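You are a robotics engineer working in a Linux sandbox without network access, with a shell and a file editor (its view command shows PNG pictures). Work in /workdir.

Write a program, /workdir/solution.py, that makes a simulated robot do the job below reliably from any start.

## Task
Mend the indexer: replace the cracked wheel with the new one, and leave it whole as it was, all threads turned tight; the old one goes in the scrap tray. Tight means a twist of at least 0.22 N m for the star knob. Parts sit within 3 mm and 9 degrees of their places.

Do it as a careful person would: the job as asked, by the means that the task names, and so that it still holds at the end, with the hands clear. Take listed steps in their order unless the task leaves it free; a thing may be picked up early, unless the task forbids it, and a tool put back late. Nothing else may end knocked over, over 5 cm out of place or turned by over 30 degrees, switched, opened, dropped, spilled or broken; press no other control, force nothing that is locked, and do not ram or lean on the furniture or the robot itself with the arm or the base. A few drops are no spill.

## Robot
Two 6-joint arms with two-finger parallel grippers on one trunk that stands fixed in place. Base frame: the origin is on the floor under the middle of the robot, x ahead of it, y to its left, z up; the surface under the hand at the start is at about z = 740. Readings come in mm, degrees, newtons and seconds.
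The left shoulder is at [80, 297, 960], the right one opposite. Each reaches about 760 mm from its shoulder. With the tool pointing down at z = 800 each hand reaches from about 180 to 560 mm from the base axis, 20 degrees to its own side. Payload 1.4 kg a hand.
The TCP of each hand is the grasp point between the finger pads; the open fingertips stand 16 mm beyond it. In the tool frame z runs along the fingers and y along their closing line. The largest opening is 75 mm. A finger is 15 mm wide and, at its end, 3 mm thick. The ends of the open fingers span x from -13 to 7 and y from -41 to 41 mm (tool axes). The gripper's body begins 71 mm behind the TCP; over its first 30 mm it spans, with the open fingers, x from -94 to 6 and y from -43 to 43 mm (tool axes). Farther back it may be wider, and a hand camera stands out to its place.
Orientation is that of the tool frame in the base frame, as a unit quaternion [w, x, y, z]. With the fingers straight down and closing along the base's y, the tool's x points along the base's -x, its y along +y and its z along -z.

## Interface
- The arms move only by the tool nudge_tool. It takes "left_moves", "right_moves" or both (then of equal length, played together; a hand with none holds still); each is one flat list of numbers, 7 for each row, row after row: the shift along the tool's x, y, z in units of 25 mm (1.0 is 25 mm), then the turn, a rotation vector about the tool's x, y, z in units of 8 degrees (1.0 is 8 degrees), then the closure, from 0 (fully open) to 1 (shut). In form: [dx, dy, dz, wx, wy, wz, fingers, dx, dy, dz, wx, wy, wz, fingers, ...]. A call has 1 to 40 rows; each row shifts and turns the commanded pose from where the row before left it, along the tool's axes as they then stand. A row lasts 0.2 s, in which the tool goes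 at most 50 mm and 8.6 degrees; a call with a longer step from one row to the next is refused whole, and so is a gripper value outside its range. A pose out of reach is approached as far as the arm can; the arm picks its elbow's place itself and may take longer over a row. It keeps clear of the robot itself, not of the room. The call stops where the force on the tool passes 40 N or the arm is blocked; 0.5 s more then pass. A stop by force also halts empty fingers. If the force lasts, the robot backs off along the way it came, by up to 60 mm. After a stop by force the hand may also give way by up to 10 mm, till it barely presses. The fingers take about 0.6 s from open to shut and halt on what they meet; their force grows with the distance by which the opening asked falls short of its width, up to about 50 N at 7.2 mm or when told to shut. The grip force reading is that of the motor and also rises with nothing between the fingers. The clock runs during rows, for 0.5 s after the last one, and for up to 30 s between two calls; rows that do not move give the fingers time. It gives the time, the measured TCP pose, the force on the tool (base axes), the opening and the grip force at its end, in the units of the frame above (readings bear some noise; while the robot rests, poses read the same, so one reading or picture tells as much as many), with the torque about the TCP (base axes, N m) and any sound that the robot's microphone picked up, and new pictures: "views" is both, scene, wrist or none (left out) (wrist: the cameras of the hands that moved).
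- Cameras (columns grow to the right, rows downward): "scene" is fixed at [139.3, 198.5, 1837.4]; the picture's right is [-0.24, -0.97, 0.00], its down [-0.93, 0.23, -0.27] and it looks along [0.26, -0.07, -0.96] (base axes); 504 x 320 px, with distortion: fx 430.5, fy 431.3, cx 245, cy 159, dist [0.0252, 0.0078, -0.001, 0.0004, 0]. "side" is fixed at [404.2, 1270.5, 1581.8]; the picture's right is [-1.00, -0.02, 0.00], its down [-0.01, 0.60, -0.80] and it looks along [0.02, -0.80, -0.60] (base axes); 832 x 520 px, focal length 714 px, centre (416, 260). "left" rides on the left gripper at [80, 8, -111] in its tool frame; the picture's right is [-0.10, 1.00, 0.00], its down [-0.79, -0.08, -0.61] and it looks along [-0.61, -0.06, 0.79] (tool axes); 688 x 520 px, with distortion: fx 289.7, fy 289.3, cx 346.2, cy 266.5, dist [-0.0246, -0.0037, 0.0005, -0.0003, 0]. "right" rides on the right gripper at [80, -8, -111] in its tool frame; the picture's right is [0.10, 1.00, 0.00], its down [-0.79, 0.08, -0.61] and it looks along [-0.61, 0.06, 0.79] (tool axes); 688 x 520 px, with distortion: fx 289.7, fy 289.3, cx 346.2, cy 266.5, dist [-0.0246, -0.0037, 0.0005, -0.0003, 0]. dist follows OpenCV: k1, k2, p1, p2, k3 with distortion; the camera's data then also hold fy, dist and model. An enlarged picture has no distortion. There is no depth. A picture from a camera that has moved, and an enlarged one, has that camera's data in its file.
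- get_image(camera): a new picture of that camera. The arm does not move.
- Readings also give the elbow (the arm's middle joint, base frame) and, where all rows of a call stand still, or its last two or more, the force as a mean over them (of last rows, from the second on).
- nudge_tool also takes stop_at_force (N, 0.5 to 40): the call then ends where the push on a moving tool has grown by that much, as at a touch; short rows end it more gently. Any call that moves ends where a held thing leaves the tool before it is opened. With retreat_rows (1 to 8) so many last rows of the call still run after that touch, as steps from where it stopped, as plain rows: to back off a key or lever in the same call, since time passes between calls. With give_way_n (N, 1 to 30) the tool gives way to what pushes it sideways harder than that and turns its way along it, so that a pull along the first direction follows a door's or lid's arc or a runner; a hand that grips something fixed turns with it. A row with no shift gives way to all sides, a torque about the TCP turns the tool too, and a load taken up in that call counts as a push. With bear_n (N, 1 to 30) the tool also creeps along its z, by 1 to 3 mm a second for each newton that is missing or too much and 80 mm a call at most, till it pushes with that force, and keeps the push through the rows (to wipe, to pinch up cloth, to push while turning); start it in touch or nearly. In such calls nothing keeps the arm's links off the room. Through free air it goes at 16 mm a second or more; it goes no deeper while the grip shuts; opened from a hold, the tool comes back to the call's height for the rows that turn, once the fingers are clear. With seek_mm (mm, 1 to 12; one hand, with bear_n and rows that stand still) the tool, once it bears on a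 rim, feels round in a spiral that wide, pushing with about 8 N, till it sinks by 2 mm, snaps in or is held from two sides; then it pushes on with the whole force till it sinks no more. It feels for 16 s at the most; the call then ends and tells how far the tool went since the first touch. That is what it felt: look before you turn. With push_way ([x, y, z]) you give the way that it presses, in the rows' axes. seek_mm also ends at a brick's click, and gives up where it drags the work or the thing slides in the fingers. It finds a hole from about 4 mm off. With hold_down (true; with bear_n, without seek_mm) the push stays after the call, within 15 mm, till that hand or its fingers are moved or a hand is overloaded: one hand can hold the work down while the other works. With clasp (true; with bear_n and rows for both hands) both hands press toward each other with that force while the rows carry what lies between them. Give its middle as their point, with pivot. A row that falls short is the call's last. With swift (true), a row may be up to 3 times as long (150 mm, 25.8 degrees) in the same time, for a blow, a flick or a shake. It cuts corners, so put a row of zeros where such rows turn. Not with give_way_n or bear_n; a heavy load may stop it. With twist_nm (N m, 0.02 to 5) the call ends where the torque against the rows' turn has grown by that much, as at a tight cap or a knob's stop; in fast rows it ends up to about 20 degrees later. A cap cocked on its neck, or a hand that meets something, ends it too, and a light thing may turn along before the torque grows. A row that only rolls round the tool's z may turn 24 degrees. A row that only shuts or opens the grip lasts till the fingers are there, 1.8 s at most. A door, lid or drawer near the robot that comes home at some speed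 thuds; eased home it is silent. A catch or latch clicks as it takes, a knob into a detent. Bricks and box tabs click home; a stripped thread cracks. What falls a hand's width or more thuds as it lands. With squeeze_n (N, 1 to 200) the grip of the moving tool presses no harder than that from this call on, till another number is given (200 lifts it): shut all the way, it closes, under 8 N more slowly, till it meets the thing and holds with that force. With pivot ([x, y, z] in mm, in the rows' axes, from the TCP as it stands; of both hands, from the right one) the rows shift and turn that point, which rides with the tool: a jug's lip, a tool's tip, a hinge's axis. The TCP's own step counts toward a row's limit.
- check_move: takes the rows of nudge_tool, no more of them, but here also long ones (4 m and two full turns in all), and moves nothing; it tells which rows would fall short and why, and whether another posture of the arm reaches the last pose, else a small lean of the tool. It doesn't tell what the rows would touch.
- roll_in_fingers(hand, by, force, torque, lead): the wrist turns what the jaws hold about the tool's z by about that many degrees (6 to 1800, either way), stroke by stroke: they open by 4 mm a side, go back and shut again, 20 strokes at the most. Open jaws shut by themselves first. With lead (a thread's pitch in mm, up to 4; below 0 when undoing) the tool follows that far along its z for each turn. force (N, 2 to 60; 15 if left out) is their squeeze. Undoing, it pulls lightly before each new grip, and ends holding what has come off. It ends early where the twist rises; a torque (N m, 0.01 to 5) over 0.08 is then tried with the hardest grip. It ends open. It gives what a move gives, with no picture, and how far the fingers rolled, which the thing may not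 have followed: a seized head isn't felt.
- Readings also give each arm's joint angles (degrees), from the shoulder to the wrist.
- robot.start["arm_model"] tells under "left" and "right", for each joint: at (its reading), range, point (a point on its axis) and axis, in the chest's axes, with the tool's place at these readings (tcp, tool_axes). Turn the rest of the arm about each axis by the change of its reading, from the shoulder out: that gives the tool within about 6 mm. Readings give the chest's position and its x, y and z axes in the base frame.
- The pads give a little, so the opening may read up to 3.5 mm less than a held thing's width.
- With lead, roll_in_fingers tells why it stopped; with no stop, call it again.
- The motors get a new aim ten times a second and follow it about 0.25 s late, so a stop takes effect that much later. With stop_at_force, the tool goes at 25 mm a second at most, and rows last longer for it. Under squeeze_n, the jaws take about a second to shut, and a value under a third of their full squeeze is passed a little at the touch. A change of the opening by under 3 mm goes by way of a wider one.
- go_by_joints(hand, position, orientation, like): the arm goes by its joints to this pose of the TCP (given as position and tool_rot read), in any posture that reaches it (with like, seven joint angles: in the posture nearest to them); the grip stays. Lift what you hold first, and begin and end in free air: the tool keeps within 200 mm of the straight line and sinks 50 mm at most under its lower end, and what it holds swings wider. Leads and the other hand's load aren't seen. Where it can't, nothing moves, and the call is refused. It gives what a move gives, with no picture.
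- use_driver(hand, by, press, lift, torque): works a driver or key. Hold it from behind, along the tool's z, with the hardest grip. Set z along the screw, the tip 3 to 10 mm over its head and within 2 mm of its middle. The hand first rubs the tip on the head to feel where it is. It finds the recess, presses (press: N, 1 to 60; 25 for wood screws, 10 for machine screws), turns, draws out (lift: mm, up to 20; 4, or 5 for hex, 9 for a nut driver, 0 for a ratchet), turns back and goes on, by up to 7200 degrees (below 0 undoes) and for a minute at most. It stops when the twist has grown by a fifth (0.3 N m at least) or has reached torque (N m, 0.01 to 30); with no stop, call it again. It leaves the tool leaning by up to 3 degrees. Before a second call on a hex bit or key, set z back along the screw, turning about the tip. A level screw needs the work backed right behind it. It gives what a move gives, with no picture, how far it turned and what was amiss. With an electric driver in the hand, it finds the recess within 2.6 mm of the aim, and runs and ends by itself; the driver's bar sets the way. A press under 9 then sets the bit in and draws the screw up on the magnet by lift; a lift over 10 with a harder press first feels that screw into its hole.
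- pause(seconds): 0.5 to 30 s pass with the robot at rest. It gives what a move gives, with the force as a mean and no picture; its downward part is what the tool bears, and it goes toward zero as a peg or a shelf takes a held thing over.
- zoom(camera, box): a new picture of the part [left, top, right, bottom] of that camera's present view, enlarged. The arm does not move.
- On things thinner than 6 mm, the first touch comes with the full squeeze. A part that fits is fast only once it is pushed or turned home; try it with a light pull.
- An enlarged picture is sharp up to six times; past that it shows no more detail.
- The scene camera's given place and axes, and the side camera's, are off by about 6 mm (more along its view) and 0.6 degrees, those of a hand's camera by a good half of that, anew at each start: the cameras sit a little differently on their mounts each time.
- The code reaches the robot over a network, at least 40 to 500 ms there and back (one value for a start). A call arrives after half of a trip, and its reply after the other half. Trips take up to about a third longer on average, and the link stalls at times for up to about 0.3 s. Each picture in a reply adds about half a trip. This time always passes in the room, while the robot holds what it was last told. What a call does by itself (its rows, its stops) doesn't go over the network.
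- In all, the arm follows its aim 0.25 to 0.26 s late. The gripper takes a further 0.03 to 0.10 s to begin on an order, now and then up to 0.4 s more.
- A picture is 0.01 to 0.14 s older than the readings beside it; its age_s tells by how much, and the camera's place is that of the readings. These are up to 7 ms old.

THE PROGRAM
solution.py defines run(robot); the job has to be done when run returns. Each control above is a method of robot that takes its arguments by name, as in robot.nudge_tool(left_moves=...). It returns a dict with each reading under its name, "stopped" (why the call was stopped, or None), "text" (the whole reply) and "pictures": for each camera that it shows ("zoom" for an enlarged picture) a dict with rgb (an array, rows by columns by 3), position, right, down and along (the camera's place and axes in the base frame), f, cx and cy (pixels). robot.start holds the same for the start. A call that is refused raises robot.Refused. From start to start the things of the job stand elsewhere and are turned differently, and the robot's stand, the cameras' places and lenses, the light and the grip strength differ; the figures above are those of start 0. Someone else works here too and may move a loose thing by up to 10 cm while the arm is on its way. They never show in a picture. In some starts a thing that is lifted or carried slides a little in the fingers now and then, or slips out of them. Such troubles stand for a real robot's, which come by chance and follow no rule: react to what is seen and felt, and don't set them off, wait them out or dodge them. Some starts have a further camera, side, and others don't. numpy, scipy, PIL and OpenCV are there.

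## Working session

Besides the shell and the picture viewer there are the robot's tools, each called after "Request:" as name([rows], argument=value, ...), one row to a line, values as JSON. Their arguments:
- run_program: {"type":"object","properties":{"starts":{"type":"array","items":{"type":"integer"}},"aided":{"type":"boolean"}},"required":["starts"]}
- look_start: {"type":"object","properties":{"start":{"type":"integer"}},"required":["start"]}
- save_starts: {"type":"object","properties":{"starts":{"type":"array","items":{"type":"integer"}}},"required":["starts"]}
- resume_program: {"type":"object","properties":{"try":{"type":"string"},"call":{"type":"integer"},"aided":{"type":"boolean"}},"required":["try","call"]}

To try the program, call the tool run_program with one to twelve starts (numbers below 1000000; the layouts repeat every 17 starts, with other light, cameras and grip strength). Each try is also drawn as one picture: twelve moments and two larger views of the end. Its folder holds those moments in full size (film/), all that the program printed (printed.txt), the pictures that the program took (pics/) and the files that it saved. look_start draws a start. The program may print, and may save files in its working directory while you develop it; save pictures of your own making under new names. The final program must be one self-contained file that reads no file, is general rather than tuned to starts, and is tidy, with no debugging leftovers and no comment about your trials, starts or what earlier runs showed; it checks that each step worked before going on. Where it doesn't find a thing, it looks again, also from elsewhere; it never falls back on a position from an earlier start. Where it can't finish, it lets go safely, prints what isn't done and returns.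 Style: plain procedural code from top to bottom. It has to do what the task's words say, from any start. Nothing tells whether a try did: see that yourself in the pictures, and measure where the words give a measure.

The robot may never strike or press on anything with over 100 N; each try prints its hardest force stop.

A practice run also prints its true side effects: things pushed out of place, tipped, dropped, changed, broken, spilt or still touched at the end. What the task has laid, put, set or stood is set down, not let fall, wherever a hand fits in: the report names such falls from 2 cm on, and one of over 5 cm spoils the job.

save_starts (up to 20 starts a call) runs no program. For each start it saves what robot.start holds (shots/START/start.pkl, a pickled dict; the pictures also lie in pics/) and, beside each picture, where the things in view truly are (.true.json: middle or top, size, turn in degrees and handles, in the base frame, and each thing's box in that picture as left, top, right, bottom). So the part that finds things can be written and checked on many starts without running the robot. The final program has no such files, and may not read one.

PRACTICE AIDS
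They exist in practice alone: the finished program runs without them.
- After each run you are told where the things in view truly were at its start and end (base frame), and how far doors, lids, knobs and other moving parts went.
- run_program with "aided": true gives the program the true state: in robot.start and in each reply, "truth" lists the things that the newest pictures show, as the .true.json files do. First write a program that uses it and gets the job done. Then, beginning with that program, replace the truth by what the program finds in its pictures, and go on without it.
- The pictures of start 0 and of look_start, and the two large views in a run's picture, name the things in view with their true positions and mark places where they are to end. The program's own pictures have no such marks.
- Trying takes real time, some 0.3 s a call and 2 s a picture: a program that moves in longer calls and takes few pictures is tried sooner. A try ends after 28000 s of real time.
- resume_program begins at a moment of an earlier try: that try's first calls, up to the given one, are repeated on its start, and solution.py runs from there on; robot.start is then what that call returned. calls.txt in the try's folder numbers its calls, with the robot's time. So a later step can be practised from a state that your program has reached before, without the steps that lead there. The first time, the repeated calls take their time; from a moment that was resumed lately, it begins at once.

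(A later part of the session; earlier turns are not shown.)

```bash
cd /workdir; cat src/a_head.py src/b_shapes.py src/c_arm.py
```

```text
"""Mend the indexer: take the stack off the shaft, scrap the cracked wheel, build it up again.

Lengths are in mm and angles in degrees. A pose is a 4 x 4 matrix. A part's origin is the
middle of its underside. The arms read some degrees wrong, so every look through a hand's
camera fits edge models of the things in view and corrects that arm's calibration too.
"""
from functools import cache, partial
from types import SimpleNamespace as Record

import cv2
import numpy as np
from numpy.linalg import inv, norm
from scipy.spatial.transform import Rotation

TABLE = 740.0


class Trouble(Exception):
    """A step did not work."""


# ---------------------------------------------------------------- poses

def frame(place=(0, 0, 0), turn=(0, 0, 0)):
    pose = np.eye(4)
    pose[:3, :3] = cv2.Rodrigues(np.radians(np.array(turn, float)))[0]
    pose[:3, 3] = place
    return pose


def upright(x, y, z, yaw=0.0):
    return frame((x, y, z), (0, 0, yaw))


def raised(pose, height):
    return frame((0, 0, height)) @ pose


def turn_of(matrix):
    return Rotation.from_matrix(matrix[:3, :3]).as_rotvec(degrees=True)


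def yaw_of(pose):
    return np.degrees(np.arctan2(pose[1, 0], pose[0, 0]))


def tilt_of(pose):
    return np.degrees(np.arccos(np.clip(pose[2, 2], -1, 1)))


def heading(yaw):
    return np.array([np.cos(np.radians(yaw)), np.sin(np.radians(yaw))])


def wrap(angle, period=360.0):
    return (angle + period / 2) % period - period / 2


def carry(pose, points):
    return np.asarray(points, float) @ pose[:3, :3].T + pose[:3, 3]


def difference(goal, pose):
    """Shift and turn from pose to goal, in base axes."""
    return np.r_[goal[:3, 3] - pose[:3, 3], turn_of(goal[:3, :3] @ pose[:3, :3].T)]


def displaced(pose, change):
    moved = frame(turn=change[3:]) @ pose
    moved[:3, 3] = pose[:3, 3] + change[:3]
    return moved


def pointing_down(place, yaw, lean=0.0):
    """Tool pose whose camera looks toward yaw, the fingers leaning that way by lean."""
    return frame(place, (0, 0, yaw)) @ frame(turn=(0, 180 - lean, 0))


def facing(tool):
    return np.degrees(np.arctan2(-tool[1, 0], -tool[0, 0]))


def levelled(pose):
    return upright(*pose[:3, 3], yaw_of(pose))


# ---------------------------------------------------------------- shapes

def arc(radius, start=0.0, end=360.0, count=36, centre=(0, 0)):
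    angle = np.radians(np.linspace(start, end, count, endpoint=False))
    return radius * np.c_[np.cos(angle), np.sin(angle)] + centre


def polyline(corners, spacing):
    corners = np.array(corners, float)
    return np.vstack([np.linspace(a, b, max(2, round(norm(b - a) / spacing)), endpoint=False)
                      for a, b in zip(corners, corners[1:])])


def rectangle(width, depth, centre=(0, 0), spacing=8.0):
    corners = np.array([[1, -1], [1, 1], [-1, 1], [-1, -1], [1, -1]]) * [width / 2, depth / 2]
    return polyline(corners + centre, spacing)


def fourfold(quarter):
    return np.vstack([quarter @ upright(0, 0, 0, 90 * k)[:2, :2].T for k in range(4)])


def edges_of(outline, *heights):
    """Edge samples [x, y, z, direction] along a closed outline at each height."""
    ahead = np.roll(outline, -1, 0)
    along = (ahead - outline) / norm(ahead - outline, axis=1, keepdims=True)
    ones = np.ones(len(outline))
    return np.vstack([np.c_[(outline + ahead) / 2, z * ones, along, 0 * ones] for z in heights])


def edge_between(a, b, count):
    a, b = np.array(a, float), np.array(b, float)
    share = (np.arange(count)[:, None] + 0.5) / count
    return np.c_[a + (b - a) * share, np.tile((b - a) / norm(b - a), (count, 1))]


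def prism(outline, bottom, top, hole=None):
    """An upright solid with its plan, to tell what it hides, and a map of distances from it; 4 cells a mm."""
    corner = outline.min(0) - 25
    plan = np.zeros(((outline.max(0) + 25 - corner) * 4).astype(int)[::-1], np.uint8)
    cv2.fillPoly(plan, [np.round((outline - corner) * 4).astype(np.int32)], 1)
    beside = cv2.distanceTransform(1 - plan, cv2.DIST_L2, 3) / 4
    if hole is not None:
        cv2.fillPoly(plan, [np.round((hole - corner) * 4).astype(np.int32)], 0)
    return Record(plan=cv2.erode(plan, np.ones((4, 4), np.uint8)), beside=beside, corner=corner,
                  bottom=bottom, top=top, outline=outline)


def shape_of(layers, hole, height, period, marks=()):
    """A part of layers (outline, bottom, top), maybe with a hole; it looks the same every period degrees."""
    edges = [edges_of(*layer) for layer in layers] + list(marks) + ([] if hole is None else [edges_of(hole, height)])
    return Record(edges=np.vstack(edges), solids=[prism(*layer, hole) for layer in layers], height=height,
                  period=period, radius=max(norm(layer[0], axis=1).max() for layer in layers))


def base_shape():
    plate, sensor, shaft = rectangle(189, 149), rectangle(23.8, 13.6, (0, 66), 4), rectangle(12, 12, spacing=3)
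    corners = [(x, y) for x in (-1, 1) for y in (-1, 1)]
    edges = [edges_of(plate, 13), edges_of(sensor, 110), edges_of(shaft, 50, 106), edges_of(arc(3, count=12), 133)]
    edges += [edges_of(arc(4.4, count=10, centre=(83.1 * x, 63.7 * y)), 16) for x, y in corners]
    edges += [edge_between((6 * x, 6 * y, 52), (6 * x, 6 * y, 106), 12) for x, y in corners]
    solids = [prism(plate, 0, 13), prism(rectangle(66, 66), 13, 44), prism(rectangle(56, 30, (58, 0)), 14, 44),
              prism(sensor, 98, 110), prism(arc(4, centre=(0, 66)), 13, 98),
              prism(shaft, 46, 106), prism(arc(4), 106, 132)]
    return Record(edges=np.vstack(edges), solids=solids, height=133.0, period=360.0, radius=121.0)


def finger_shape(gap):
    edges = []
    for side in (1, -1):
        for a, b, count in (((6.5, 2.6, 10.6), (6.5, 6.6, -11.4), 12), ((6.5, 8.2, -16.4), (6.5, 16.7, -36.4), 8),
                            ((6.5, 0.4, 12.9), (6.5, 1.4, 12.9), 4), ((-10.6, 0, 9.6), (-28.6, 0, -16.4), 12)):
            ends = (np.array([a, b]) + [0, gap / 2, 0]) * [1, side, 1]
            edges.append(edge_between(*ends, count))
    return Record(edges=np.vstack(edges), solids=[])


WHEEL_OUTLINE = fourfold(np.vstack([arc(19.5, 279.8, 80.2, 14, (45, 0)), arc(52, 21.7, 68.3, 10)]))
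CAM_OUTLINE = fourfold(np.vstack([polyline([(13.2, -7), (24.1, -6.4), (24.1, 6.4), (13.2, 7)], 3),
                                  arc(14.95, 28, 62, 3)]))
KNOB_OUTLINE = arc(1, count=48) * (19.85 + 1.2 * np.cos(np.radians(np.arange(48) * 45)))[:, None]

BASE = base_shape()
WHEEL = shape_of([(WHEEL_OUTLINE, 0, 7.3), (arc(16.9), 7.3, 18.3)], rectangle(12.7, 12.7, spacing=3), 19, 90)
SPACER = shape_of([(arc(14.5), 0.2, 11.4)], arc(9.9, count=24), 12, 0)
CAM = shape_of([(CAM_OUTLINE, 0, 9.6)], rectangle(13.1, 13.1, spacing=3), 10, 90)
WASHER = shape_of([(arc(16), 0.2, 7.3)], arc(5.5, count=18), 8, 0)
KNOB = shape_of([(KNOB_OUTLINE, 4.6, 17.6)], arc(4.9, count=18), 19, 60, [edges_of(arc(8.6, count=24), 19)])
TRAY = shape_of([(rectangle(170, 170), 0, 28)], None, 28, 90)


# ---------------------------------------------------------------- arms

REAL_JOINTS = [0, 1, 3, 4, 5, 6]
JOINT_FRICTION = np.array([0.3, 1.15, 0.7, 0.45, 0.55, 0.6])
JOINT_RESOLUTION = np.array([0.08, 0.15, 0.12, 0.12, 0.12, 0.25])
CAMERA_MOUNTS = {"left": frame((80.3, 8.1, -111), (-28.45, -31.39, 91.75)),
                 "right": frame((80.3, -8.0, -111.2), (-30.55, -27.74, 81.09))}
# A calibration is: six joint offsets, a shift of the stand, shift and turn of the camera's mount.
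CALIBRATION_SPREAD = np.array([5, 1, 1, 3, 3, 3, 30, 30, 3, 3, 3, 4, 0.4, 0.4, 0.4])
FULL_GAP = 75.0


def make_hand(robot, name):
    model, chest = robot.start["arm_model"][name], np.array(robot.start["chest position"])
    hand = Record(robot=robot, name=name, closure=0.0, load=None, hue=None, calibrated=False, refused=[],
                  friction=JOINT_FRICTION,
                  zero=np.array(model["at"])[REAL_JOINTS], limits=np.array(model["range"])[REAL_JOINTS],
                  points=np.array(model["point"])[REAL_JOINTS] + chest, axes=np.array(model["axis"])[REAL_JOINTS],
                  home=frame(model["tcp"] + chest, turn_of(np.array(model["tool_axes"]).T)),
                  calibration=np.zeros(15), doubt=np.diag(CALIBRATION_SPREAD ** 2))
    hand.joints = hand.zero
    take_reading(hand, robot.start)
    hand.aim = hand.joints
    return hand


def forward(hand, joints):
    """Tool pose of the arm model, and how it changes with each joint."""
    pose, axes, points = np.eye(4), [], []
    for axis, point, angle in zip(hand.axes, hand.points, joints - hand.zero):
        axes.append(pose[:3, :3] @ axis)
        points.append(carry(pose, point))
        swing = frame(turn=axis * angle)
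        swing[:3, 3] = point - swing[:3, :3] @ point
        pose = pose @ swing
    pose = pose @ hand.home
    return pose, np.c_[np.radians(np.cross(axes, pose[:3, 3] - points)), axes].T


def inverse(hand, goal, joints):
    """Joints of the arm model for a tool pose, and whether they reach it."""
    for _ in range(16):
        pose, jacobian = forward(hand, joints)
        miss = difference(goal, pose)
        if norm(miss) < 0.005:
            return joints, True
        step = np.linalg.solve(jacobian.T @ jacobian + 1e-4 * np.eye(6), jacobian.T @ miss)
        joints = joints + step * min(1, 20 / abs(step).max())
    return joints, False


def tool_pose(hand, calibration=None):
    """Where the tool truly is."""
    calibration = hand.calibration if calibration is None else calibration
    return frame(calibration[6:9]) @ forward(hand, hand.joints + calibration[:6])[0]


def mount_pose(hand, calibration=None):
    calibration = hand.calibration if calibration is None else calibration
    return displaced(CAMERA_MOUNTS[hand.name], calibration[9:])


def camera_pose(hand):
    return tool_pose(hand) @ mount_pose(hand)


def bearing_of(hand, place):
    return np.degrees(np.arctan2(place[1] - hand.points[0, 1], place[0] - hand.points[0, 0]))


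def joints_for(hand, goal, near=None):
    """Joint readings that put the tool truly at goal, or None if it is out of reach."""
    if near is None:
        bearing = bearing_of(hand, goal[:2, 3])
        roll = wrap(facing(goal) - bearing)
        near = np.array([bearing * hand.axes[0, 2], 30, 90, 55, 90, roll * hand.axes[5, 2]])
    offsets = hand.calibration[:6]
    joints, reached = inverse(hand, frame(-hand.calibration[6:9]) @ goal, near + offsets)
    joints = joints - offsets
    return joints if reached and joint_room(hand, joints) > 0 else None


def joint_room(hand, joints):
    """Degrees left to the nearest joint limit; a stretched elbow counts as a limit."""
    return min((joints - hand.limits[:, 0] - 1).min(), (hand.limits[:, 1] - 1 - joints).min(), (joints[2] - 14) / 3)


def room_at(hand, goal):
    """The joints' room at goal; below zero if it is out of reach or near a pose that the robot has refused."""
    near = [difference(goal, pose) for pose in hand.refused]
    if norm(goal[:2, 3] - hand.points[0, :2]) > 640 or any(norm(d[:3]) < 30 and norm(d[3:]) < 22 for d in near):
        return -1.0
    joints = joints_for(hand, goal)
    return -1.0 if joints is None else joint_room(hand, joints)


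def within_reach(hand, goal):
    """The goal, drawn toward the arm's stand as far as is needed to reach it."""
    inward = hand.points[0, :2] - goal[:2, 3]
    for back in range(0, 300, 10):
        pose = frame((*inward * back / norm(inward), 0)) @ goal
        if room_at(hand, pose) > 1:
            return pose
    raise Trouble(f"the {hand.name} hand cannot get near {goal[:3, 3].round()}")


def take_reading(hand, reply):
    w, x, y, z = reply[hand.name + "_tool_rot"]
    pose = frame(reply[hand.name + "_position"], Rotation.from_quat([x, y, z, w]).as_rotvec(degrees=True))
    joints = inverse(hand, pose, np.array(reply[hand.name + "_joint angles"])[REAL_JOINTS])[0]
    swing = min(abs(joints - hand.joints).max(), 40)
    drift = np.r_[np.full(6, 0.03 + 0.005 * swing), np.full(3, 0.15 + 0.02 * swing), np.zeros(6)]
    hand.doubt = hand.doubt + np.diag(drift ** 2)
    hand.joints, hand.gap, hand.reply = joints, reply[hand.name + "_finger_gap"], reply
    return reply


def send(hand, aims, **options):
    """Command a list of joint aims, one row each, and return the last reply."""
    rows, pose, scale = [], forward(hand, hand.aim)[0], 3 if options.get("swift") else 1
    for aim in aims:
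        start, change = pose, difference(forward(hand, aim)[0], pose)
        count = int(max(norm(change[:3]) / 48, norm(change[3:]) / 8.3) / scale) + 1
        for k in range(1, count + 1):
            ahead = displaced(start, change * k / count)
            step = inv(pose) @ ahead
            rows.append(np.round([*step[:3, 3] / 25, *turn_of(step) / 8, hand.closure], 5))
            pose = ahead
    for first in range(0, len(rows), 40):
        moves = {hand.name + "_moves": np.ravel(rows[first:first + 40]).tolist()}
        reply = take_reading(hand, hand.robot.nudge_tool(**moves, **options))
        refused = "out of reach" in reply["text"]
        hand.aim = hand.joints if reply["stopped"] or refused else aims[-1]
        if reply["stopped"] or refused:
            break
    if hand.load and hand.gap < hand.load.width - 8:
        hand.load.lost = True
        raise Trouble(f"the {disown(hand).name} slipped out of the {hand.name} hand")
    if refused and norm(difference(pose, forward(hand, hand.joints)[0])) > 15:
        hand.refused.append(tool_pose(hand) @ inv(forward(hand, hand.joints)[0]) @ pose)
        raise Trouble(f"the {hand.name} hand falls short of {pose[:3, 3].round()}")
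    return reply


def disown(hand):
    """Note that the hand's load is no longer in it."""
    part, hand.load = hand.load, None
    part.pose, part.held = tool_pose(hand) @ part.pose, False
    return part


def follow(hand, path, free=True, **options):
    """Run along joint readings, leading each joint by its friction; in free air, learn from the miss."""
    aims, way, anchor, before = [], np.zeros(6), hand.joints, hand.joints
    for joints in [*path, path[-1]]:
        moving = abs(joints - anchor) > JOINT_RESOLUTION
        way, anchor = np.where(moving, np.sign(joints - anchor), way), np.where(moving, joints, anchor)
        aims.append(joints + way * hand.friction)
    reply = send(hand, aims, **options)
    if free and not reply["stopped"]:
        short = np.clip(path[-1] - hand.joints, -2, 2) * abs(way)
        hand.aim = hand.aim - np.where(abs(path[-1] - before) > 3, 0.7, 0.45) * short
        hand.friction = np.clip(hand.friction + 0.15 * way * short, 0.6 * JOINT_FRICTION, 1.6 * JOINT_FRICTION)
    return reply


def eased(rows):
    """Shares of the way for about so many rows, with a soft start and end."""
    count = int(rows * 1.15) + 1
    shares = np.arange(1, count + 1) / count
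    return np.minimum(shares - np.sin(2 * np.pi * shares) * min(0.1, 0.4 / count), 1)


def path_through(hand, goals, step=30.0, turn=7.0):
    """Joint readings along straight lines through tool poses."""
    poses = [tool_pose(hand), *goals]
    changes = [difference(b, a) for a, b in zip(poses, goals)]
    marks = np.cumsum([0] + [max(norm(c[:3]) / step, norm(c[3:]) / turn, 1e-6) for c in changes])
    path = [hand.joints]
    for at in marks[-1] * eased(marks[-1]):
        leg = min(np.searchsorted(marks, at), len(goals)) - 1
        pose = displaced(poses[leg], changes[leg] * (at - marks[leg]) / (marks[leg + 1] - marks[leg]))
        joints = joints_for(hand, pose, path[-1])
        if joints is None:
            raise Trouble(f"the {hand.name} hand cannot reach {pose[:3, 3].round()}")
        path.append(joints)
    return path[1:]


def move(hand, *goals, step=30.0, turn=7.0, free=True, **options):
    if turn > 8:
        options["swift"] = True
    return follow(hand, path_through(hand, goals, step, turn), free, **options)


def travel(hand, goal):
    """Swing to goal by the joints, which arches the path; both ends must be above the things on the table."""
    end = joints_for(hand, goal)
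    if end is None:
        raise Trouble(f"the {hand.name} hand cannot reach {goal[:3, 3].round()}")
    swing = end - hand.joints
    rows = max(norm(goal[:3, 3] - tool_pose(hand)[:3, 3]) / 30, abs(swing[5] - swing[0]) / 6.5, abs(swing).max() / 7)
    return follow(hand, [hand.joints + share * swing for share in eased(rows)])


def settle(hand, goal, across=1.0, upright_by=1.5, tries=6):
    """Correct the tool's pose in free air until it is close to goal."""
    for attempt in range(tries + 1):
        miss = difference(goal, tool_pose(hand))
        close = norm(miss[:2]) < across and abs(miss[2]) < upright_by and norm(miss[3:]) < 0.8
        if close or attempt == tries:
            return close
        move(hand, goal, step=8)


def set_gap(hand, gap, **options):
    hand.closure = float(np.clip(1 - gap / FULL_GAP, 0, 1))
    return send(hand, [hand.aim], **options)
```

```bash
cd /workdir; cat src/d_fit.py src/e_find.py
```

```text
# ---------------------------------------------------------------- fitting edge models to pictures

def project(picture, points):
    """Pixels of points given in the camera's frame."""
    depth = np.maximum(points[..., 2], 1.0)
    x, y = points[..., 0] / depth, points[..., 1] / depth
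    if picture.get("dist") is not None:
        k1, k2, p1, p2, k3 = picture["dist"]
        r2 = np.minimum(x * x + y * y, 3.0)
        gain = 1 + r2 * (k1 + r2 * (k2 + r2 * k3))
        x, y = x * gain + 2 * p1 * x * y + p2 * (r2 + 2 * x * x), y * gain + p1 * (r2 + 2 * y * y) + 2 * p2 * x * y
    return np.stack([picture["cx"] - 0.5 + picture["f"] * x,
                     picture["cy"] - 0.5 + picture.get("fy", picture["f"]) * y], -1)


def sample(image, pixels):
    pixels = pixels.astype(np.float32)
    return cv2.remap(image, pixels[..., 0], pixels[..., 1], cv2.INTER_LINEAR, borderMode=cv2.BORDER_REPLICATE)


def prepared(hand, picture):
    """The picture with smoothed tones, tints (log of red and blue to green, log brightness) and a hand mask."""
    picture = dict(picture)
    picture["tones"] = cv2.GaussianBlur(16 * np.sqrt(picture["rgb"].astype(np.float32)), (0, 0), 0.8)
    red, green, blue = np.moveaxis(np.log((picture["tones"] / 16) ** 2 + 8), -1, 0)
    picture["tints"] = np.dstack([red - green, blue - green, (red + green + blue) / 3])
    covered = np.zeros(picture["rgb"].shape[:2], np.uint8)
    tip, knee, root = (-4, 3.5, 14), (-33, 8.5, -14), (-85, 29, -62)
    blocks = [[(x, y, z) for x in (-95, 10) for y in (-66, 66) for z in (-58, -100)]]
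    for side in (1, -1):
        for levels in ((tip, knee), (knee, root)):
            blocks.append([(x, side * (hand.gap / 2 + y), z) for back, thick, z in levels
                           for x in (back, 7.5) for y in (-1, thick)])
    for block in blocks:
        corners = project(picture, carry(inv(mount_pose(hand)), block))
        cv2.fillConvexPoly(covered, cv2.convexHull(np.clip(corners, -9999, 9999).astype(np.int32)), 1)
    picture["covered"] = covered
    return picture


def photograph(hand):
    return prepared(hand, hand.robot.get_image(camera=hand.name)["pictures"][hand.name])


def enlarge(hand, points):
    """An enlarged picture that holds these points."""
    whole = hand.robot.start["pictures"][hand.name]
    size = np.array(whole["rgb"].shape[1::-1], float)
    pixels = np.clip(project(whole, carry(inv(camera_pose(hand)), points)), 0, size)
    half = size / 2 * np.clip((np.ptp(pixels, axis=0) / size).max(), 0.2, 0.98)
    middle = np.clip((pixels.min(0) + pixels.max(0)) / 2, half + 0.5, size - half - 0.5)
    reply = hand.robot.zoom(camera=hand.name, box=[*(middle - half).tolist(), *(middle + half).tolist()])
    return prepared(hand, reply["pictures"]["zoom"])


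def hidden_by(solid, points, eye):
    rays = eye - points
    span = np.c_[solid.bottom + 0.4 - points[:, 2], solid.top - 0.4 - points[:, 2]] / (rays[:, 2:] + 1e-9)
    span = np.sort(np.clip(span, 0, 1), 1)
    along = span[:, :1] + np.diff(span) * np.linspace(0, 1, 10)
    cells = np.round((points[:, None, :2] + along[..., None] * rays[:, None, :2] - solid.corner) * 4)
    cells = np.clip(cells, 0, np.array(solid.plan.shape[::-1]) - 1).astype(int)
    return solid.plan[cells[..., 1], cells[..., 0]].any(1) & (span[:, 1] > span[:, 0])


def in_camera(hand, things, calibration=None):
    """Pose of each thing in the camera's frame; a held thing's own pose is in the tool's frame."""
    from_tool = inv(mount_pose(hand, calibration))
    from_base = from_tool @ inv(tool_pose(hand, calibration))
    return [(from_tool if thing.held else from_base) @ thing.pose for thing in things]


def visible_edges(picture, things, poses, index):
    """Edge samples of one thing that the picture should show."""
    edges = things[index].shape.edges
    points = carry(poses[index], edges[:, :3])
    pixels = np.round(project(picture, points)).astype(int)
    height, width = picture["rgb"].shape[:2]
    shown = (points[:, 2] > 25) & (pixels > 4).all(1) & (pixels < [width - 5, height - 5]).all(1)
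    if things[index].shape.solids:
        shown[shown] = picture["covered"][pixels[shown, 1], pixels[shown, 0]] == 0
        for thing, pose in zip(things, poses):
            back = inv(pose)
            for solid in thing.shape.solids:
                shown[shown] = ~hidden_by(solid, carry(back, points[shown]), back[:3, 3])
    return edges[shown]


def pixels_and_normals(picture, pose, edges):
    pixels = project(picture, carry(pose, edges[:, :3]))
    along = project(picture, carry(pose, edges[:, :3] + 0.1 * edges[:, 3:])) - pixels
    return pixels, along[..., ::-1] * [1, -1] / (norm(along, axis=-1, keepdims=True) + 1e-9)


def nearest_edge(picture, pixels, normals, reach):
    """Distance along each normal to the likeliest edge within reach, and that edge's contrast."""
    offsets = np.arange(-np.ceil(reach) - 1, np.ceil(reach) + 1.1, 0.5)
    line = pixels[:, None] + offsets[:, None] * normals[:, None]
    sideways = (normals[:, ::-1] * [1, -1])[:, None]
    profile = sum(sample(picture["tones"], line + k * sideways) for k in (-2, 0, 2)) / 3
    slope = norm(profile[:, 2:] - profile[:, :-2], axis=2)
    left, middle, right, offsets = slope[:, :-2], slope[:, 1:-1], slope[:, 2:], offsets[2:-2]
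    peaks = middle * ((middle >= left) & (middle > right))
    best = (np.arange(len(pixels)), np.argmax(np.sqrt(peaks) * np.exp(-0.85 * (offsets / reach) ** 2), 1))
    bend = np.minimum(left[best] - 2 * middle[best] + right[best], -1e-6)
    return offsets[best[1]] + np.clip(0.25 * (left[best] - right[best]) / bend, -0.5, 0.5), peaks[best]


def fit(hand, pictures, things, reaches=(3, 2, 1.2, 0.8)):
    """Adjust the hand's calibration and the things' poses, each within its spread, to the pictures.

    Each thing gets .match, the share of its visible edges that were found, and .seen, their number.
    """
    count = len(hand.calibration)
    first = [thing.pose for thing in things]
    spread = np.concatenate([thing.spread for thing in things]).astype(float)
    free = np.r_[np.ones(count, bool), spread > 0]
    prior = np.diag(np.r_[np.zeros(count), 1 / np.maximum(spread, 1e-3) ** 2])
    prior[:count, :count] = inv(hand.doubt)
    prior = prior[np.ix_(free, free)]
    change = np.zeros(len(free))

    def poses_at(values):
        for k, thing in enumerate(things):
            own = values[count + 6 * k:][:6]
            thing.pose = first[k] @ frame(own[:3], own[3:])
        return in_camera(hand, things, hand.calibration + values[:count])

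    for reach in reaches:
        nudged = [poses_at(change + 0.01 * unit) for unit in np.eye(len(free))[free]]
        poses = poses_at(change)
        misses, slopes, scales, owners, shown = [], [], [], [], np.zeros(len(things))
        for picture in pictures:
            for k, pose in enumerate(poses):
                edges = visible_edges(picture, things, poses, k)
                if len(edges) < 4:
                    continue
                per_mm = picture["f"] / carry(pose, edges[:, :3])[:, 2].mean()
                pixels, normals = pixels_and_normals(picture, pose, edges)
                miss, contrast = nearest_edge(picture, pixels, normals, max(2.5, reach * per_mm))
                slope = [((project(picture, carry(other[k], edges[:, :3])) - pixels) * normals).sum(1) / 0.01
                         for other in nudged]
                found = contrast > 2.5
                shown[k] += len(edges)
                misses.append(miss[found])
                slopes.append(np.transpose(slope)[found])
                scales.append(np.full(found.sum(), 0.35 + 0.2 * reach * per_mm))
                owners.append(np.full(found.sum(), k))
        if not misses:
            break
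        miss, slope, scale, owner = (np.concatenate(v) for v in (misses, slopes, scales, owners))
        step = np.zeros(free.sum())
        for widen in (3, 2, 1.4, 1, 1):
            weight = 1 / (1 + ((miss - slope @ step) / (widen * scale)) ** 2) ** 2 / (3 * scale) ** 2
            information = prior + slope.T @ (weight[:, None] * slope)
            step = np.linalg.solve(information, slope.T @ (weight * miss) - prior @ change[free])
        change[free] += step
    poses_at(change)
    for k, thing in enumerate(things):
        thing.seen = int((abs(miss - slope @ step) < 1.5 * scale)[owner == k].sum()) if misses else 0
        thing.match = thing.seen / max(shown[k], 1)
    if misses:
        hand.calibration = hand.calibration + change[:count]
        hand.doubt = inv(information)[:count, :count]


def edge_tensor(tones, blur):
    """Smoothed products xx, xy and yy of the slopes of the tones."""
    sigma = max(0.5 * blur, 0.3)
    tones = cv2.GaussianBlur(tones, (0, 0), sigma)
    dx, dy = (cv2.Sobel(tones, cv2.CV_32F, *order) * (1 + sigma) / 8 for order in ((1, 0), (0, 1)))
    return cv2.GaussianBlur(np.dstack([(dx * dx).sum(2), (dx * dy).sum(2), (dy * dy).sum(2)]), (0, 0), sigma)


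def edge_scores(picture, edges, poses, blur):
    """How well the edge samples lie on the picture's edges, for each of many poses in the camera."""
    tensor = edge_tensor(picture["tones"], blur)
    pixels, normals = (np.array(v) for v in zip(*[pixels_and_normals(picture, pose, edges) for pose in poses]))
    xx, xy, yy = np.moveaxis(sample(tensor, pixels), -1, 0)
    across = xx * normals[..., 0] ** 2 + 2 * xy * normals[..., 0] * normals[..., 1] + yy * normals[..., 1] ** 2
    sharp = np.sqrt(np.maximum(across, 0)) - np.sqrt(np.maximum(xx + yy - across, 0))
    return (sharp / (np.sqrt(xx + yy) + 4)).mean(1)


def grid(*axes):
    return np.stack(np.meshgrid(*axes), -1).reshape(-1, len(axes))


def spaced(span, step):
    return step * np.arange(-(span // step), span // step + 1)


def scan(hand, picture, things, changes, spacing):
    """Give the first thing the best of several trial changes: along the tool's axes if held, else its own."""
    thing, poses = things[0], in_camera(hand, things)
    edges = visible_edges(picture, things, poses, 0)
    if len(edges) > 8:
        steps = [frame(change[:3], change[3:]) for change in changes]
        trials = [step @ thing.pose if thing.held else thing.pose @ step for step in steps]
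        viewer = poses[0] @ inv(thing.pose)
        blur = 0.5 * spacing * picture["f"] / poses[0][2, 3]
        thing.pose = trials[np.argmax(edge_scores(picture, edges, [viewer @ trial for trial in trials], blur))]


def realign(hand, picture, things, pivot, changes, spacing):
    """Correct the calibration coarsely: try changes about a pivot on all things that are not held."""
    poses, edges = in_camera(hand, things), []
    for k, thing in enumerate(things):
        if not thing.held:
            own = visible_edges(picture, things, poses, k)
            edges.append(np.c_[carry(thing.pose, own[:, :3]), own[:, 3:] @ thing.pose[:3, :3].T])
    edges, camera = np.vstack(edges), camera_pose(hand)
    if len(edges) > 20:
        views = [inv(camera) @ pivot @ frame(change[:3], change[3:]) @ inv(pivot) for change in changes]
        blur = 0.6 * spacing * picture["f"] / norm(camera[:3, 3] - edges[:, :3].mean(0))
        best = np.argmax(edge_scores(picture, edges[::2], views, blur))
        if norm(changes[best]) > spacing:
            slope = np.transpose([difference(tool_pose(hand, hand.calibration + unit) @ mount_pose(hand), camera)
                                  for unit in np.eye(len(hand.calibration))[:9]])
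            gain = hand.doubt[:9, :9] @ slope.T
            hand.calibration[:9] += gain @ np.linalg.solve(slope @ gain, difference(inv(views[best]), camera))


def calibrate_camera(hand):
    """Find where the camera sits relative to the open fingers."""
    fingers = Record(shape=finger_shape(hand.gap), pose=np.eye(4), held=True, spread=np.zeros(6))
    corners = grid([6.5], [-62, 62], [32, -40])
    picture = enlarge(hand, carry(tool_pose(hand), corners))
    scan(hand, picture, [fingers], grid(spaced(6, 2), spaced(9, 1.5), spaced(14, 2), [0], [0], [0]), 1.5)
    before = hand.calibration.copy(), hand.doubt
    hand.calibration[9:12] -= fingers.pose[:3, 3]
    fingers.pose = np.eye(4)
    fit(hand, [picture], [fingers], (2, 1.5, 1, 0.6))
    if fingers.match < 0.8:
        hand.calibration, hand.doubt = before
    return fingers.match >= 0.8


# ---------------------------------------------------------------- finding things

# Tints relative to the table's, and how much they vary.
PURPLE = (0.22, 0.42, -0.15), (0.13, 0.18, 0.6)
RED = (1.15, -0.17, -0.55), (0.4, 0.2, 0.6)
ORANGE = (0.95, -0.85, -0.2), (0.35, 0.4, 0.7)
GREEN = (-0.45, -0.5, -0.3), (0.22, 0.2, 0.6)
BRASS = (0.38, -0.6, -0.1), (0.17, 0.25, 0.6)
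TAN = (0.22, -0.32, 0.2), (0.13, 0.14, 0.5)
WHITE = (0.13, -0.12, 0.42), (0.12, 0.1, 0.22)
GREY = (0.14, -0.06, -0.05), (0.08, 0.09, 0.4)
BLACK = (0.16, -0.07, -1.0), (0.16, 0.16, 0.45)

CELL = 4.0
CELLS = np.stack(np.meshgrid(np.arange(100, 860, CELL), np.arange(-560, 900, CELL)), -1)


def placed(hand, thing):
    return tool_pose(hand) @ thing.pose if thing.held else thing.pose


def top_view(hand, picture, places, height, screens=()):
    """Pixels of places on a level plane, and which of them show from near by, past the load and other screens."""
    spots = np.insert(places, 2, height, axis=-1)
    points = carry(inv(camera_pose(hand)), spots)
    pixels = project(picture, points)
    shown = (points[..., 2] > 0.45 * norm(points, axis=-1)) & (norm(points, axis=-1) < 620)
    shown &= (pixels > 1).all(-1) & (pixels < np.array(picture["rgb"].shape[1::-1]) - 2).all(-1)
    shown &= sample(picture["covered"], pixels) == 0
    for thing in [*screens, *([hand.load] if hand.load else [])]:
        back, hidden = inv(placed(hand, thing)), np.zeros(shown.shape, np.uint8)
        for solid in thing.shape.solids:
            hidden[shown] |= hidden_by(solid, carry(back, spots[shown]), (back @ camera_pose(hand))[:3, 3])
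        shown &= cv2.dilate(hidden, np.ones((7, 7))) == 0
    return pixels, shown


def table_tint(hand, picture):
    """Tint of the bare table: a hand's first picture fixes the hue, each picture the brightness."""
    pixels, shown = top_view(hand, picture, CELLS, TABLE)
    tints = sample(picture["tints"], pixels)[shown]
    if hand.hue is None:
        dull = tints[norm(tints[:, :2], axis=1) < 0.35]
        hand.hue = np.median(dull[dull[:, 1] - dull[:, 0] >= np.median(dull[:, 1] - dull[:, 0]), :2], 0)
        for _ in range(3):
            hand.hue = np.median(dull[norm(dull[:, :2] - hand.hue, axis=1) < 0.08, :2], 0)
    bare = norm(tints[:, :2] - hand.hue, axis=1) < 0.06
    return np.r_[hand.hue, np.median(tints[bare if bare.any() else ~bare, 2])]


def likeness(hand, picture, colour):
    usual, spread = colour
    return np.exp(-0.5 * (((picture["tints"] - table_tint(hand, picture) - usual) / spread) ** 2).sum(2)).astype("f")


def sightings(hand, picture, thing, level, near, span):
    """The likeliest upright poses, with scores, of a thing standing on a level within span of a place."""
    shape, solid = thing.shape, thing.shape.solids[0]
    cell = max(shape.radius / 22, 1.0)
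    steps = np.arange(-span - shape.radius, span + shape.radius, cell)
    places = np.stack(np.meshgrid(steps, steps), -1) + near
    pixels, shown = top_view(hand, picture, places, level + solid.top)
    shown = shown.astype(np.float32)
    coloured = sample(likeness(hand, picture, thing.colour), pixels) * shown
    xx, xy, yy = np.moveaxis(edge_tensor(sample(picture["tones"], pixels), 2.0), -1, 0)
    fade = cv2.erode(shown, np.ones((5, 5))) / (xx + yy + 5 * np.sqrt(xx + yy) + 1e-3)
    middle = int(shape.radius * 1.3 / cell)
    offsets = cell * (np.stack(np.meshgrid(*[np.arange(2 * middle + 1)] * 2), -1) - middle)
    best, best_yaw = np.zeros(shown.shape), np.zeros(shown.shape)
    for yaw in np.arange(0, max(shape.period, 1), 6.0):
        turn = upright(0, 0, 0, yaw)[:2, :2].T
        outline = solid.outline @ turn / cell + middle
        inside, along, across = np.zeros((3, 2 * middle + 1, 2 * middle + 1), np.float32)
        cv2.fillPoly(inside, [np.round(outline).astype(np.int32)], 1)
        around = cv2.dilate(inside, np.ones((9, 9))) - inside
        inside *= sample(solid.plan, (offsets @ turn.T - solid.corner) * 4)
        rim = edges_of(outline, 0)
        columns, rows = np.round(rim[:, :2]).astype(int).T
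        along[rows, columns], across[rows, columns] = rim[:, 4] ** 2 - rim[:, 3] ** 2, -2 * rim[:, 3] * rim[:, 4]
        edged = cv2.filter2D((xx - yy) * fade, -1, along) + cv2.filter2D(2 * xy * fade, -1, across)
        filled, spilt = (cv2.filter2D(coloured, -1, area) / np.maximum(cv2.filter2D(shown, -1, area), 0.6 * area.sum())
                         for area in (inside, around))
        score = np.sqrt(np.maximum(filled, 0)) * (filled - spilt + edged / len(rim))
        best, best_yaw = np.maximum(best, score), np.where(score > best, yaw, best_yaw)
    found = []
    for _ in range(3):
        peak = np.unravel_index(np.argmax(best), best.shape)
        found.append((best[peak], upright(*places[peak], level, best_yaw[peak])))
        best[norm(places - places[peak], axis=-1) < shape.radius] = 0
    return found
```

```bash
cd /workdir; cat src/f_bench.py
```

```text
# ---------------------------------------------------------------- what is on the bench

STUD_TOP = 133.0
CLEAR = TABLE + 174.0  # at this height of the TCP, fingers and load pass over the stud
STEADY = np.array([0.3, 0.3, 0.5, 0.2, 0.2, 2.5])
SEATED = np.array([1.0, 1.0, 3.0, 1.0, 1.0, 4.0])
LOOSE = np.array([8.0, 8.0, 4.0, 0.3, 0.3, 6.0])
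ASKEW = np.array([8.0, 8.0, 15.0, 10.0, 10.0, 8.0])
GRIPPED = np.array([2.0, 2.0, 2.0, 2.5, 2.5, 3.0])


def make_thing(name, shape, colour=None, seat=0.0, width=0.0, grip=0.0, flats=15.0):
    """seat: its height on the shaft; it is gripped across width, the TCP at height grip, every flats degrees."""
    return Record(name=name, shape=shape, colour=colour, seat=seat, width=width, grip=grip, flats=flats,
                  pose=None, held=False, lost=False, spread=np.zeros(6), match=0.0, seen=0)


def make_bench(robot):
    cracked = make_thing("cracked wheel", WHEEL, TAN, 50, 34, 24.5)
    new = make_thing("new wheel", WHEEL, WHITE, 50, 34, 24.5)
    kept = [make_thing("spacer", SPACER, GREY, 69, 29, 17.5), make_thing("pocket wheel", WHEEL, PURPLE, 81, 34, 24.5),
            make_thing("timing cam", CAM, GREEN, 100, 48, 17, 90), make_thing("washer", WASHER, BRASS, 110, 32, 18),
            make_thing("star knob", KNOB, BLACK, 118, 41, 19)]
    return Record(left=make_hand(robot, "left"), right=make_hand(robot, "right"),
                  base=make_thing("indexer", BASE), tray=make_thing("scrap tray", TRAY, RED),
                  cracked=cracked, new=new, kept=kept, knob=kept[-1], stack=[cracked, *kept],
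                  bare=np.zeros(CELLS.shape[:2], bool), pale=np.zeros(CELLS.shape[:2], bool), off_board=None)


def off_shaft(bench, pose):
    return norm(pose[:2, 3] - bench.base.pose[:2, 3])


def indexer(bench, without=None):
    """The base and the parts that are on it, each turned as last seen within its play on the shaft."""
    seated = [part for part in bench.stack if part is not without]
    for part in seated:
        if part is bench.knob:
            part.spread = SEATED
        else:
            play = 0 if part.pose is None else wrap(yaw_of(part.pose) - yaw_of(bench.base.pose), 90)
            part.pose = bench.base.pose @ upright(0, 0, part.seat, np.clip(play, -6, 6) * (part.shape.period > 0))
            part.spread = STEADY * [1, 1, 1, 1, 1, part.shape.period > 0]
    return [bench.base, *seated]


def lying_about(bench):
    things = [bench.tray, bench.cracked, bench.new, *bench.kept]
    return [thing for thing in things
            if thing.pose is not None and not thing.held and all(thing is not part for part in bench.stack)]


def chart(bench, hand, picture):
    """Note from a picture where the table is bare, and where a big pale board, the leaflet, stands."""
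    pixels, shown = top_view(hand, picture, CELLS, TABLE, indexer(bench))
    tints = (sample(picture["tints"], pixels) - table_tint(hand, picture))[shown]
    bench.bare[shown] = (norm(tints[:, :2], axis=1) < 0.085) & (tints[:, 2] < 0.35)
    bench.pale[shown] = ~bench.bare[shown] & (norm(tints[:, :2], axis=1) < 0.4) & (tints[:, 2] > -0.1)
    board = cv2.morphologyEx(bench.pale.astype(np.uint8), cv2.MORPH_CLOSE, np.ones((5, 5)))
    board = cv2.morphologyEx(board, cv2.MORPH_OPEN, np.ones((15, 15)))
    board[CELLS[..., 0] < bench.base.pose[0, 3] + 100] = 0
    bench.off_board = CELL * (cv2.distanceTransform(1 - board, cv2.DIST_L2, 3).clip(0, 99)
                              - cv2.distanceTransform(board, cv2.DIST_L2, 3))


def look(bench, hand, thing, spread):
    """Fit a thing, with the indexer if it is near, to new pictures, and return the thing's pose in the room."""
    pose, shape = placed(hand, thing), thing.shape
    others = indexer(bench, thing) if off_shaft(bench, pose) < 50 else []
    things = [thing, *others, *([hand.load] if hand.load and not thing.held else [])]
    reach = max(shape.radius + 14, 32)
    pictures = [enlarge(hand, carry(pose, grid([-reach, reach], [-reach, reach], [0, shape.height]))), photograph(hand)]
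    thing.spread = spread * [1, 1, 1, 1, 1, shape.period > 0]
    if others:
        shifts = grid(spaced(9, 1.5), spaced(9, 1.5), [0], [0], [0], [0])
        realign(hand, pictures[1], things, bench.base.pose, shifts, 1.5)
    first = thing.pose
    fit(hand, pictures, things)
    if thing.match < 0.75:
        before = thing.pose, thing.match, thing.seen
        thing.pose = first
        if thing.held:
            scan(hand, pictures[0], things, grid(spaced(8, 2), [0], spaced(10, 2), [0], spaced(25, 5), [0]), 2.5)
        else:
            yaws = spaced(shape.period / 2, 6)
            slack = np.minimum(1.2 * spread, 10)
            scan(hand, pictures[0], things, grid(*[spaced(s, 2) for s in slack[:2]], [0], [0], [0], yaws), 2.5)
        fit(hand, pictures, things, (4, 3, 2, 1.2, 0.8))
        if thing.match < before[1]:
            thing.pose, thing.match, thing.seen = before
    if others and bench.base.match < 0.45:
        raise Trouble("the indexer is not seen where it should be")
    return placed(hand, thing)


def recognised(thing):
    return thing.match > 0.55 and thing.seen > 30


def look_for(bench, hand, thing, spread):
    look(bench, hand, thing, spread)
    if not recognised(thing):
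        thing.lost = True
        raise Trouble(f"the {thing.name} is not where it was")


def lookout(hand, bearing, radius=310.0):
    return pointing_down((*hand.points[0, :2] + radius * heading(bearing), TABLE + 225), bearing)


def over(hand, tool):
    return within_reach(hand, raised(tool, max(CLEAR - tool[2, 3], 0)))


def rise(hand):
    """Go straight up until fingers and load clear everything."""
    for _ in range(3):
        tool = tool_pose(hand)
        if tool[2, 3] > CLEAR - 7:
            return
        low = tool[2, 3] < CLEAR - 50
        way = [within_reach(hand, raised(tool, 30))] if low else []
        move(hand, *way, over(hand, tool), step=10 if hand.load else 20)
    if tool_pose(hand)[2, 3] < CLEAR - 12:
        raise Trouble(f"the {hand.name} hand does not come up")


def go_over(hand, tool):
    rise(hand)
    travel(hand, over(hand, tool))


def stand_by(hand):
    go_over(hand, lookout(hand, 20 * np.sign(hand.points[0, 1]), 270))


def lock_on(bench, hand, picture):
    """Calibrate a hand on the indexer from a rough start: on its plate first, then on all of it."""
    things = indexer(bench)
    hidden = [Record(**{**vars(part), "shape": Record(edges=np.zeros((0, 6)), solids=part.shape.solids)})
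              for part in things[1:]]
    before, doubt = hand.calibration.copy(), hand.doubt
    plate = raised(bench.base.pose, 13)
    realign(hand, picture, things, plate, grid(spaced(40, 4), spaced(40, 4), [0], [0], [0], spaced(6, 3)), 4)
    fit(hand, [picture], [bench.base, *hidden], (12, 9, 6, 4, 2, 1.2))
    hand.doubt = doubt
    realign(hand, picture, things, plate, grid([0], [0], [0], spaced(5, 0.5), spaced(5, 0.5), [0]), 1)
    fit(hand, [picture], things, (3, 2, 1.5, 1.2))
    if bench.base.match > 0.65 and bench.base.seen > 50:
        return True
    hand.calibration, hand.doubt = before, doubt
    return False


def sight_indexer(bench, hand):
    """Look for the pocket wheel, and round it for the orange sensor, which tells how the indexer is turned."""
    picture, wheel = photograph(hand), bench.kept[1]
    orange = likeness(hand, picture, ORANGE)
    pose = sightings(hand, picture, wheel, TABLE + wheel.seat, tool_pose(hand)[:2, 3], 100)[0][1]
    turned = [raised(pose, -wheel.seat) @ upright(0, 0, 0, 90 * k) for k in range(4)]
    patches = [carry(base, grid(spaced(18, 2), 66 + spaced(14, 2), [110]))[None, :, :2] for base in turned]
    shares = [sample(orange, top_view(hand, picture, patch, TABLE + 110)[0]).mean() for patch in patches]
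    bench.base.pose = turned[np.argmax(shares)]
    for part in bench.stack:
        part.pose = raised(bench.base.pose, part.seat)
    return max(shares) > 0.06 and lock_on(bench, hand, picture)


def find_indexer(bench):
    """Find the indexer, calibrate the left hand on it, and place it by the arm's readings near its start."""
    hand, wheel = bench.left, bench.kept[1]
    views = [lookout(hand, bearing, radius) for radius in (340, 400, 260) for bearing in (-30, -5, -55, 20, -80, 45)]
    for view in views:
        go_over(hand, view)
        hand.calibrated = hand.calibrated or calibrate_camera(hand)
        score, pose = sightings(hand, photograph(hand), wheel, TABLE + wheel.seat, view[:2, 3], 330)[0]
        if hand.calibrated and score > 0.25:
            go_over(hand, pointing_down((*pose[:2, 3], TABLE + 205), bearing_of(hand, pose[:2, 3]) - 70))
            if sight_indexer(bench, hand):
                break
    else:
        raise Trouble("the indexer was not found")
    place = bench.base.pose[:3, 3]
    for turn in (0, 70):
        go_over(hand, pointing_down(place + [0, 0, 190], bearing_of(hand, place) + turn))
        if not lock_on(bench, hand, photograph(hand)):
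            raise Trouble("the indexer was not recognised from near by")
    seen_from = tool_pose(hand)
    hand.calibration[0] = 0
    hand.calibration[6:8] = (hand.home - forward(hand, hand.zero + hand.calibration[:6])[0])[:2, 3]
    for thing in indexer(bench):
        thing.pose = tool_pose(hand) @ inv(seen_from) @ thing.pose


def survey(bench):
    """Chart the table, and note roughly where the new wheel and the scrap tray are."""
    hand, best = bench.left, {}
    for bearing in (-60, -32, -4, 24, 52):
        go_over(hand, lookout(hand, bearing))
        picture = photograph(hand)
        chart(bench, hand, picture)
        for thing in (bench.new, bench.tray):
            score, pose = sightings(hand, picture, thing, TABLE + 2, tool_pose(hand)[:2, 3], 330)[0]
            if score > best.get(thing.name, 0.45 if thing is bench.new else 0.15):
                best[thing.name], thing.pose = score, pose


def wake(bench, hand):
    """Calibrate the second hand when it is first needed."""
    bearing = bearing_of(hand, bench.base.pose[:2, 3])
    for turn in (0, -18, 18, -36, 36):
        if not hand.calibrated:
            go_over(hand, lookout(hand, bearing + turn, 370))
            set_gap(hand, FULL_GAP)
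            hand.calibrated = calibrate_camera(hand) and lock_on(bench, hand, photograph(hand))
    if not hand.calibrated:
        raise Trouble(f"the {hand.name} hand could not be calibrated")


def sight(bench, hand, thing):
    """Look for a thing in what the hand's camera shows, on the table and on each level of the indexer."""
    picture, last = photograph(hand), thing.pose
    found = sightings(hand, picture, thing, TABLE + 2, tool_pose(hand)[:2, 3], 300)
    if thing is bench.tray:
        thing.pose = found[0][1] if found[0][0] > 0.55 else last
        return thing.pose is not last
    if off_shaft(bench, tool_pose(hand)) < 250:
        top = indexer(bench, thing)[-1]
        for level in {13.0, 44.0, top.seat + top.shape.height if top.seat else 50.0, 108.0}:
            found += sightings(hand, picture, thing, TABLE + level, bench.base.pose[:2, 3], 100)
    for score, pose in sorted(found, key=lambda sighting: -sighting[0])[:4]:
        for spread in (LOOSE, ASKEW) if score > 0.35 else ():
            before = hand.calibration.copy(), hand.doubt
            thing.pose = pose
            look(bench, hand, thing, spread)
            if recognised(thing) and abs(thing.pose[2, 3] - pose[2, 3]) < 25:
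                return True
            hand.calibration, hand.doubt = before
    thing.pose = last
    return False


def find(bench, hand, thing):
    """Find a thing that is not where it was: from where the hand is, from over its last place, then all round."""
    views = [lookout(hand, bearing * np.sign(hand.points[0, 1]), radius)
             for radius, bearings in ((320, range(-75, 76, 25)), (210, range(75, -76, -30)), (400, range(-60, 76, 25)))
             for bearing in bearings]
    if thing.pose is not None:
        place = thing.pose[:2, 3]
        views[:0] = [pointing_down((*place, CLEAR + 25), bearing_of(hand, place) + turn) for turn in (0, 75, -75)]
    for view in [None, *views]:
        if view is not None:
            go_over(hand, view)
        if sight(bench, hand, thing):
            thing.lost = False
            return
    raise Trouble(f"the {thing.name} was not found")
```

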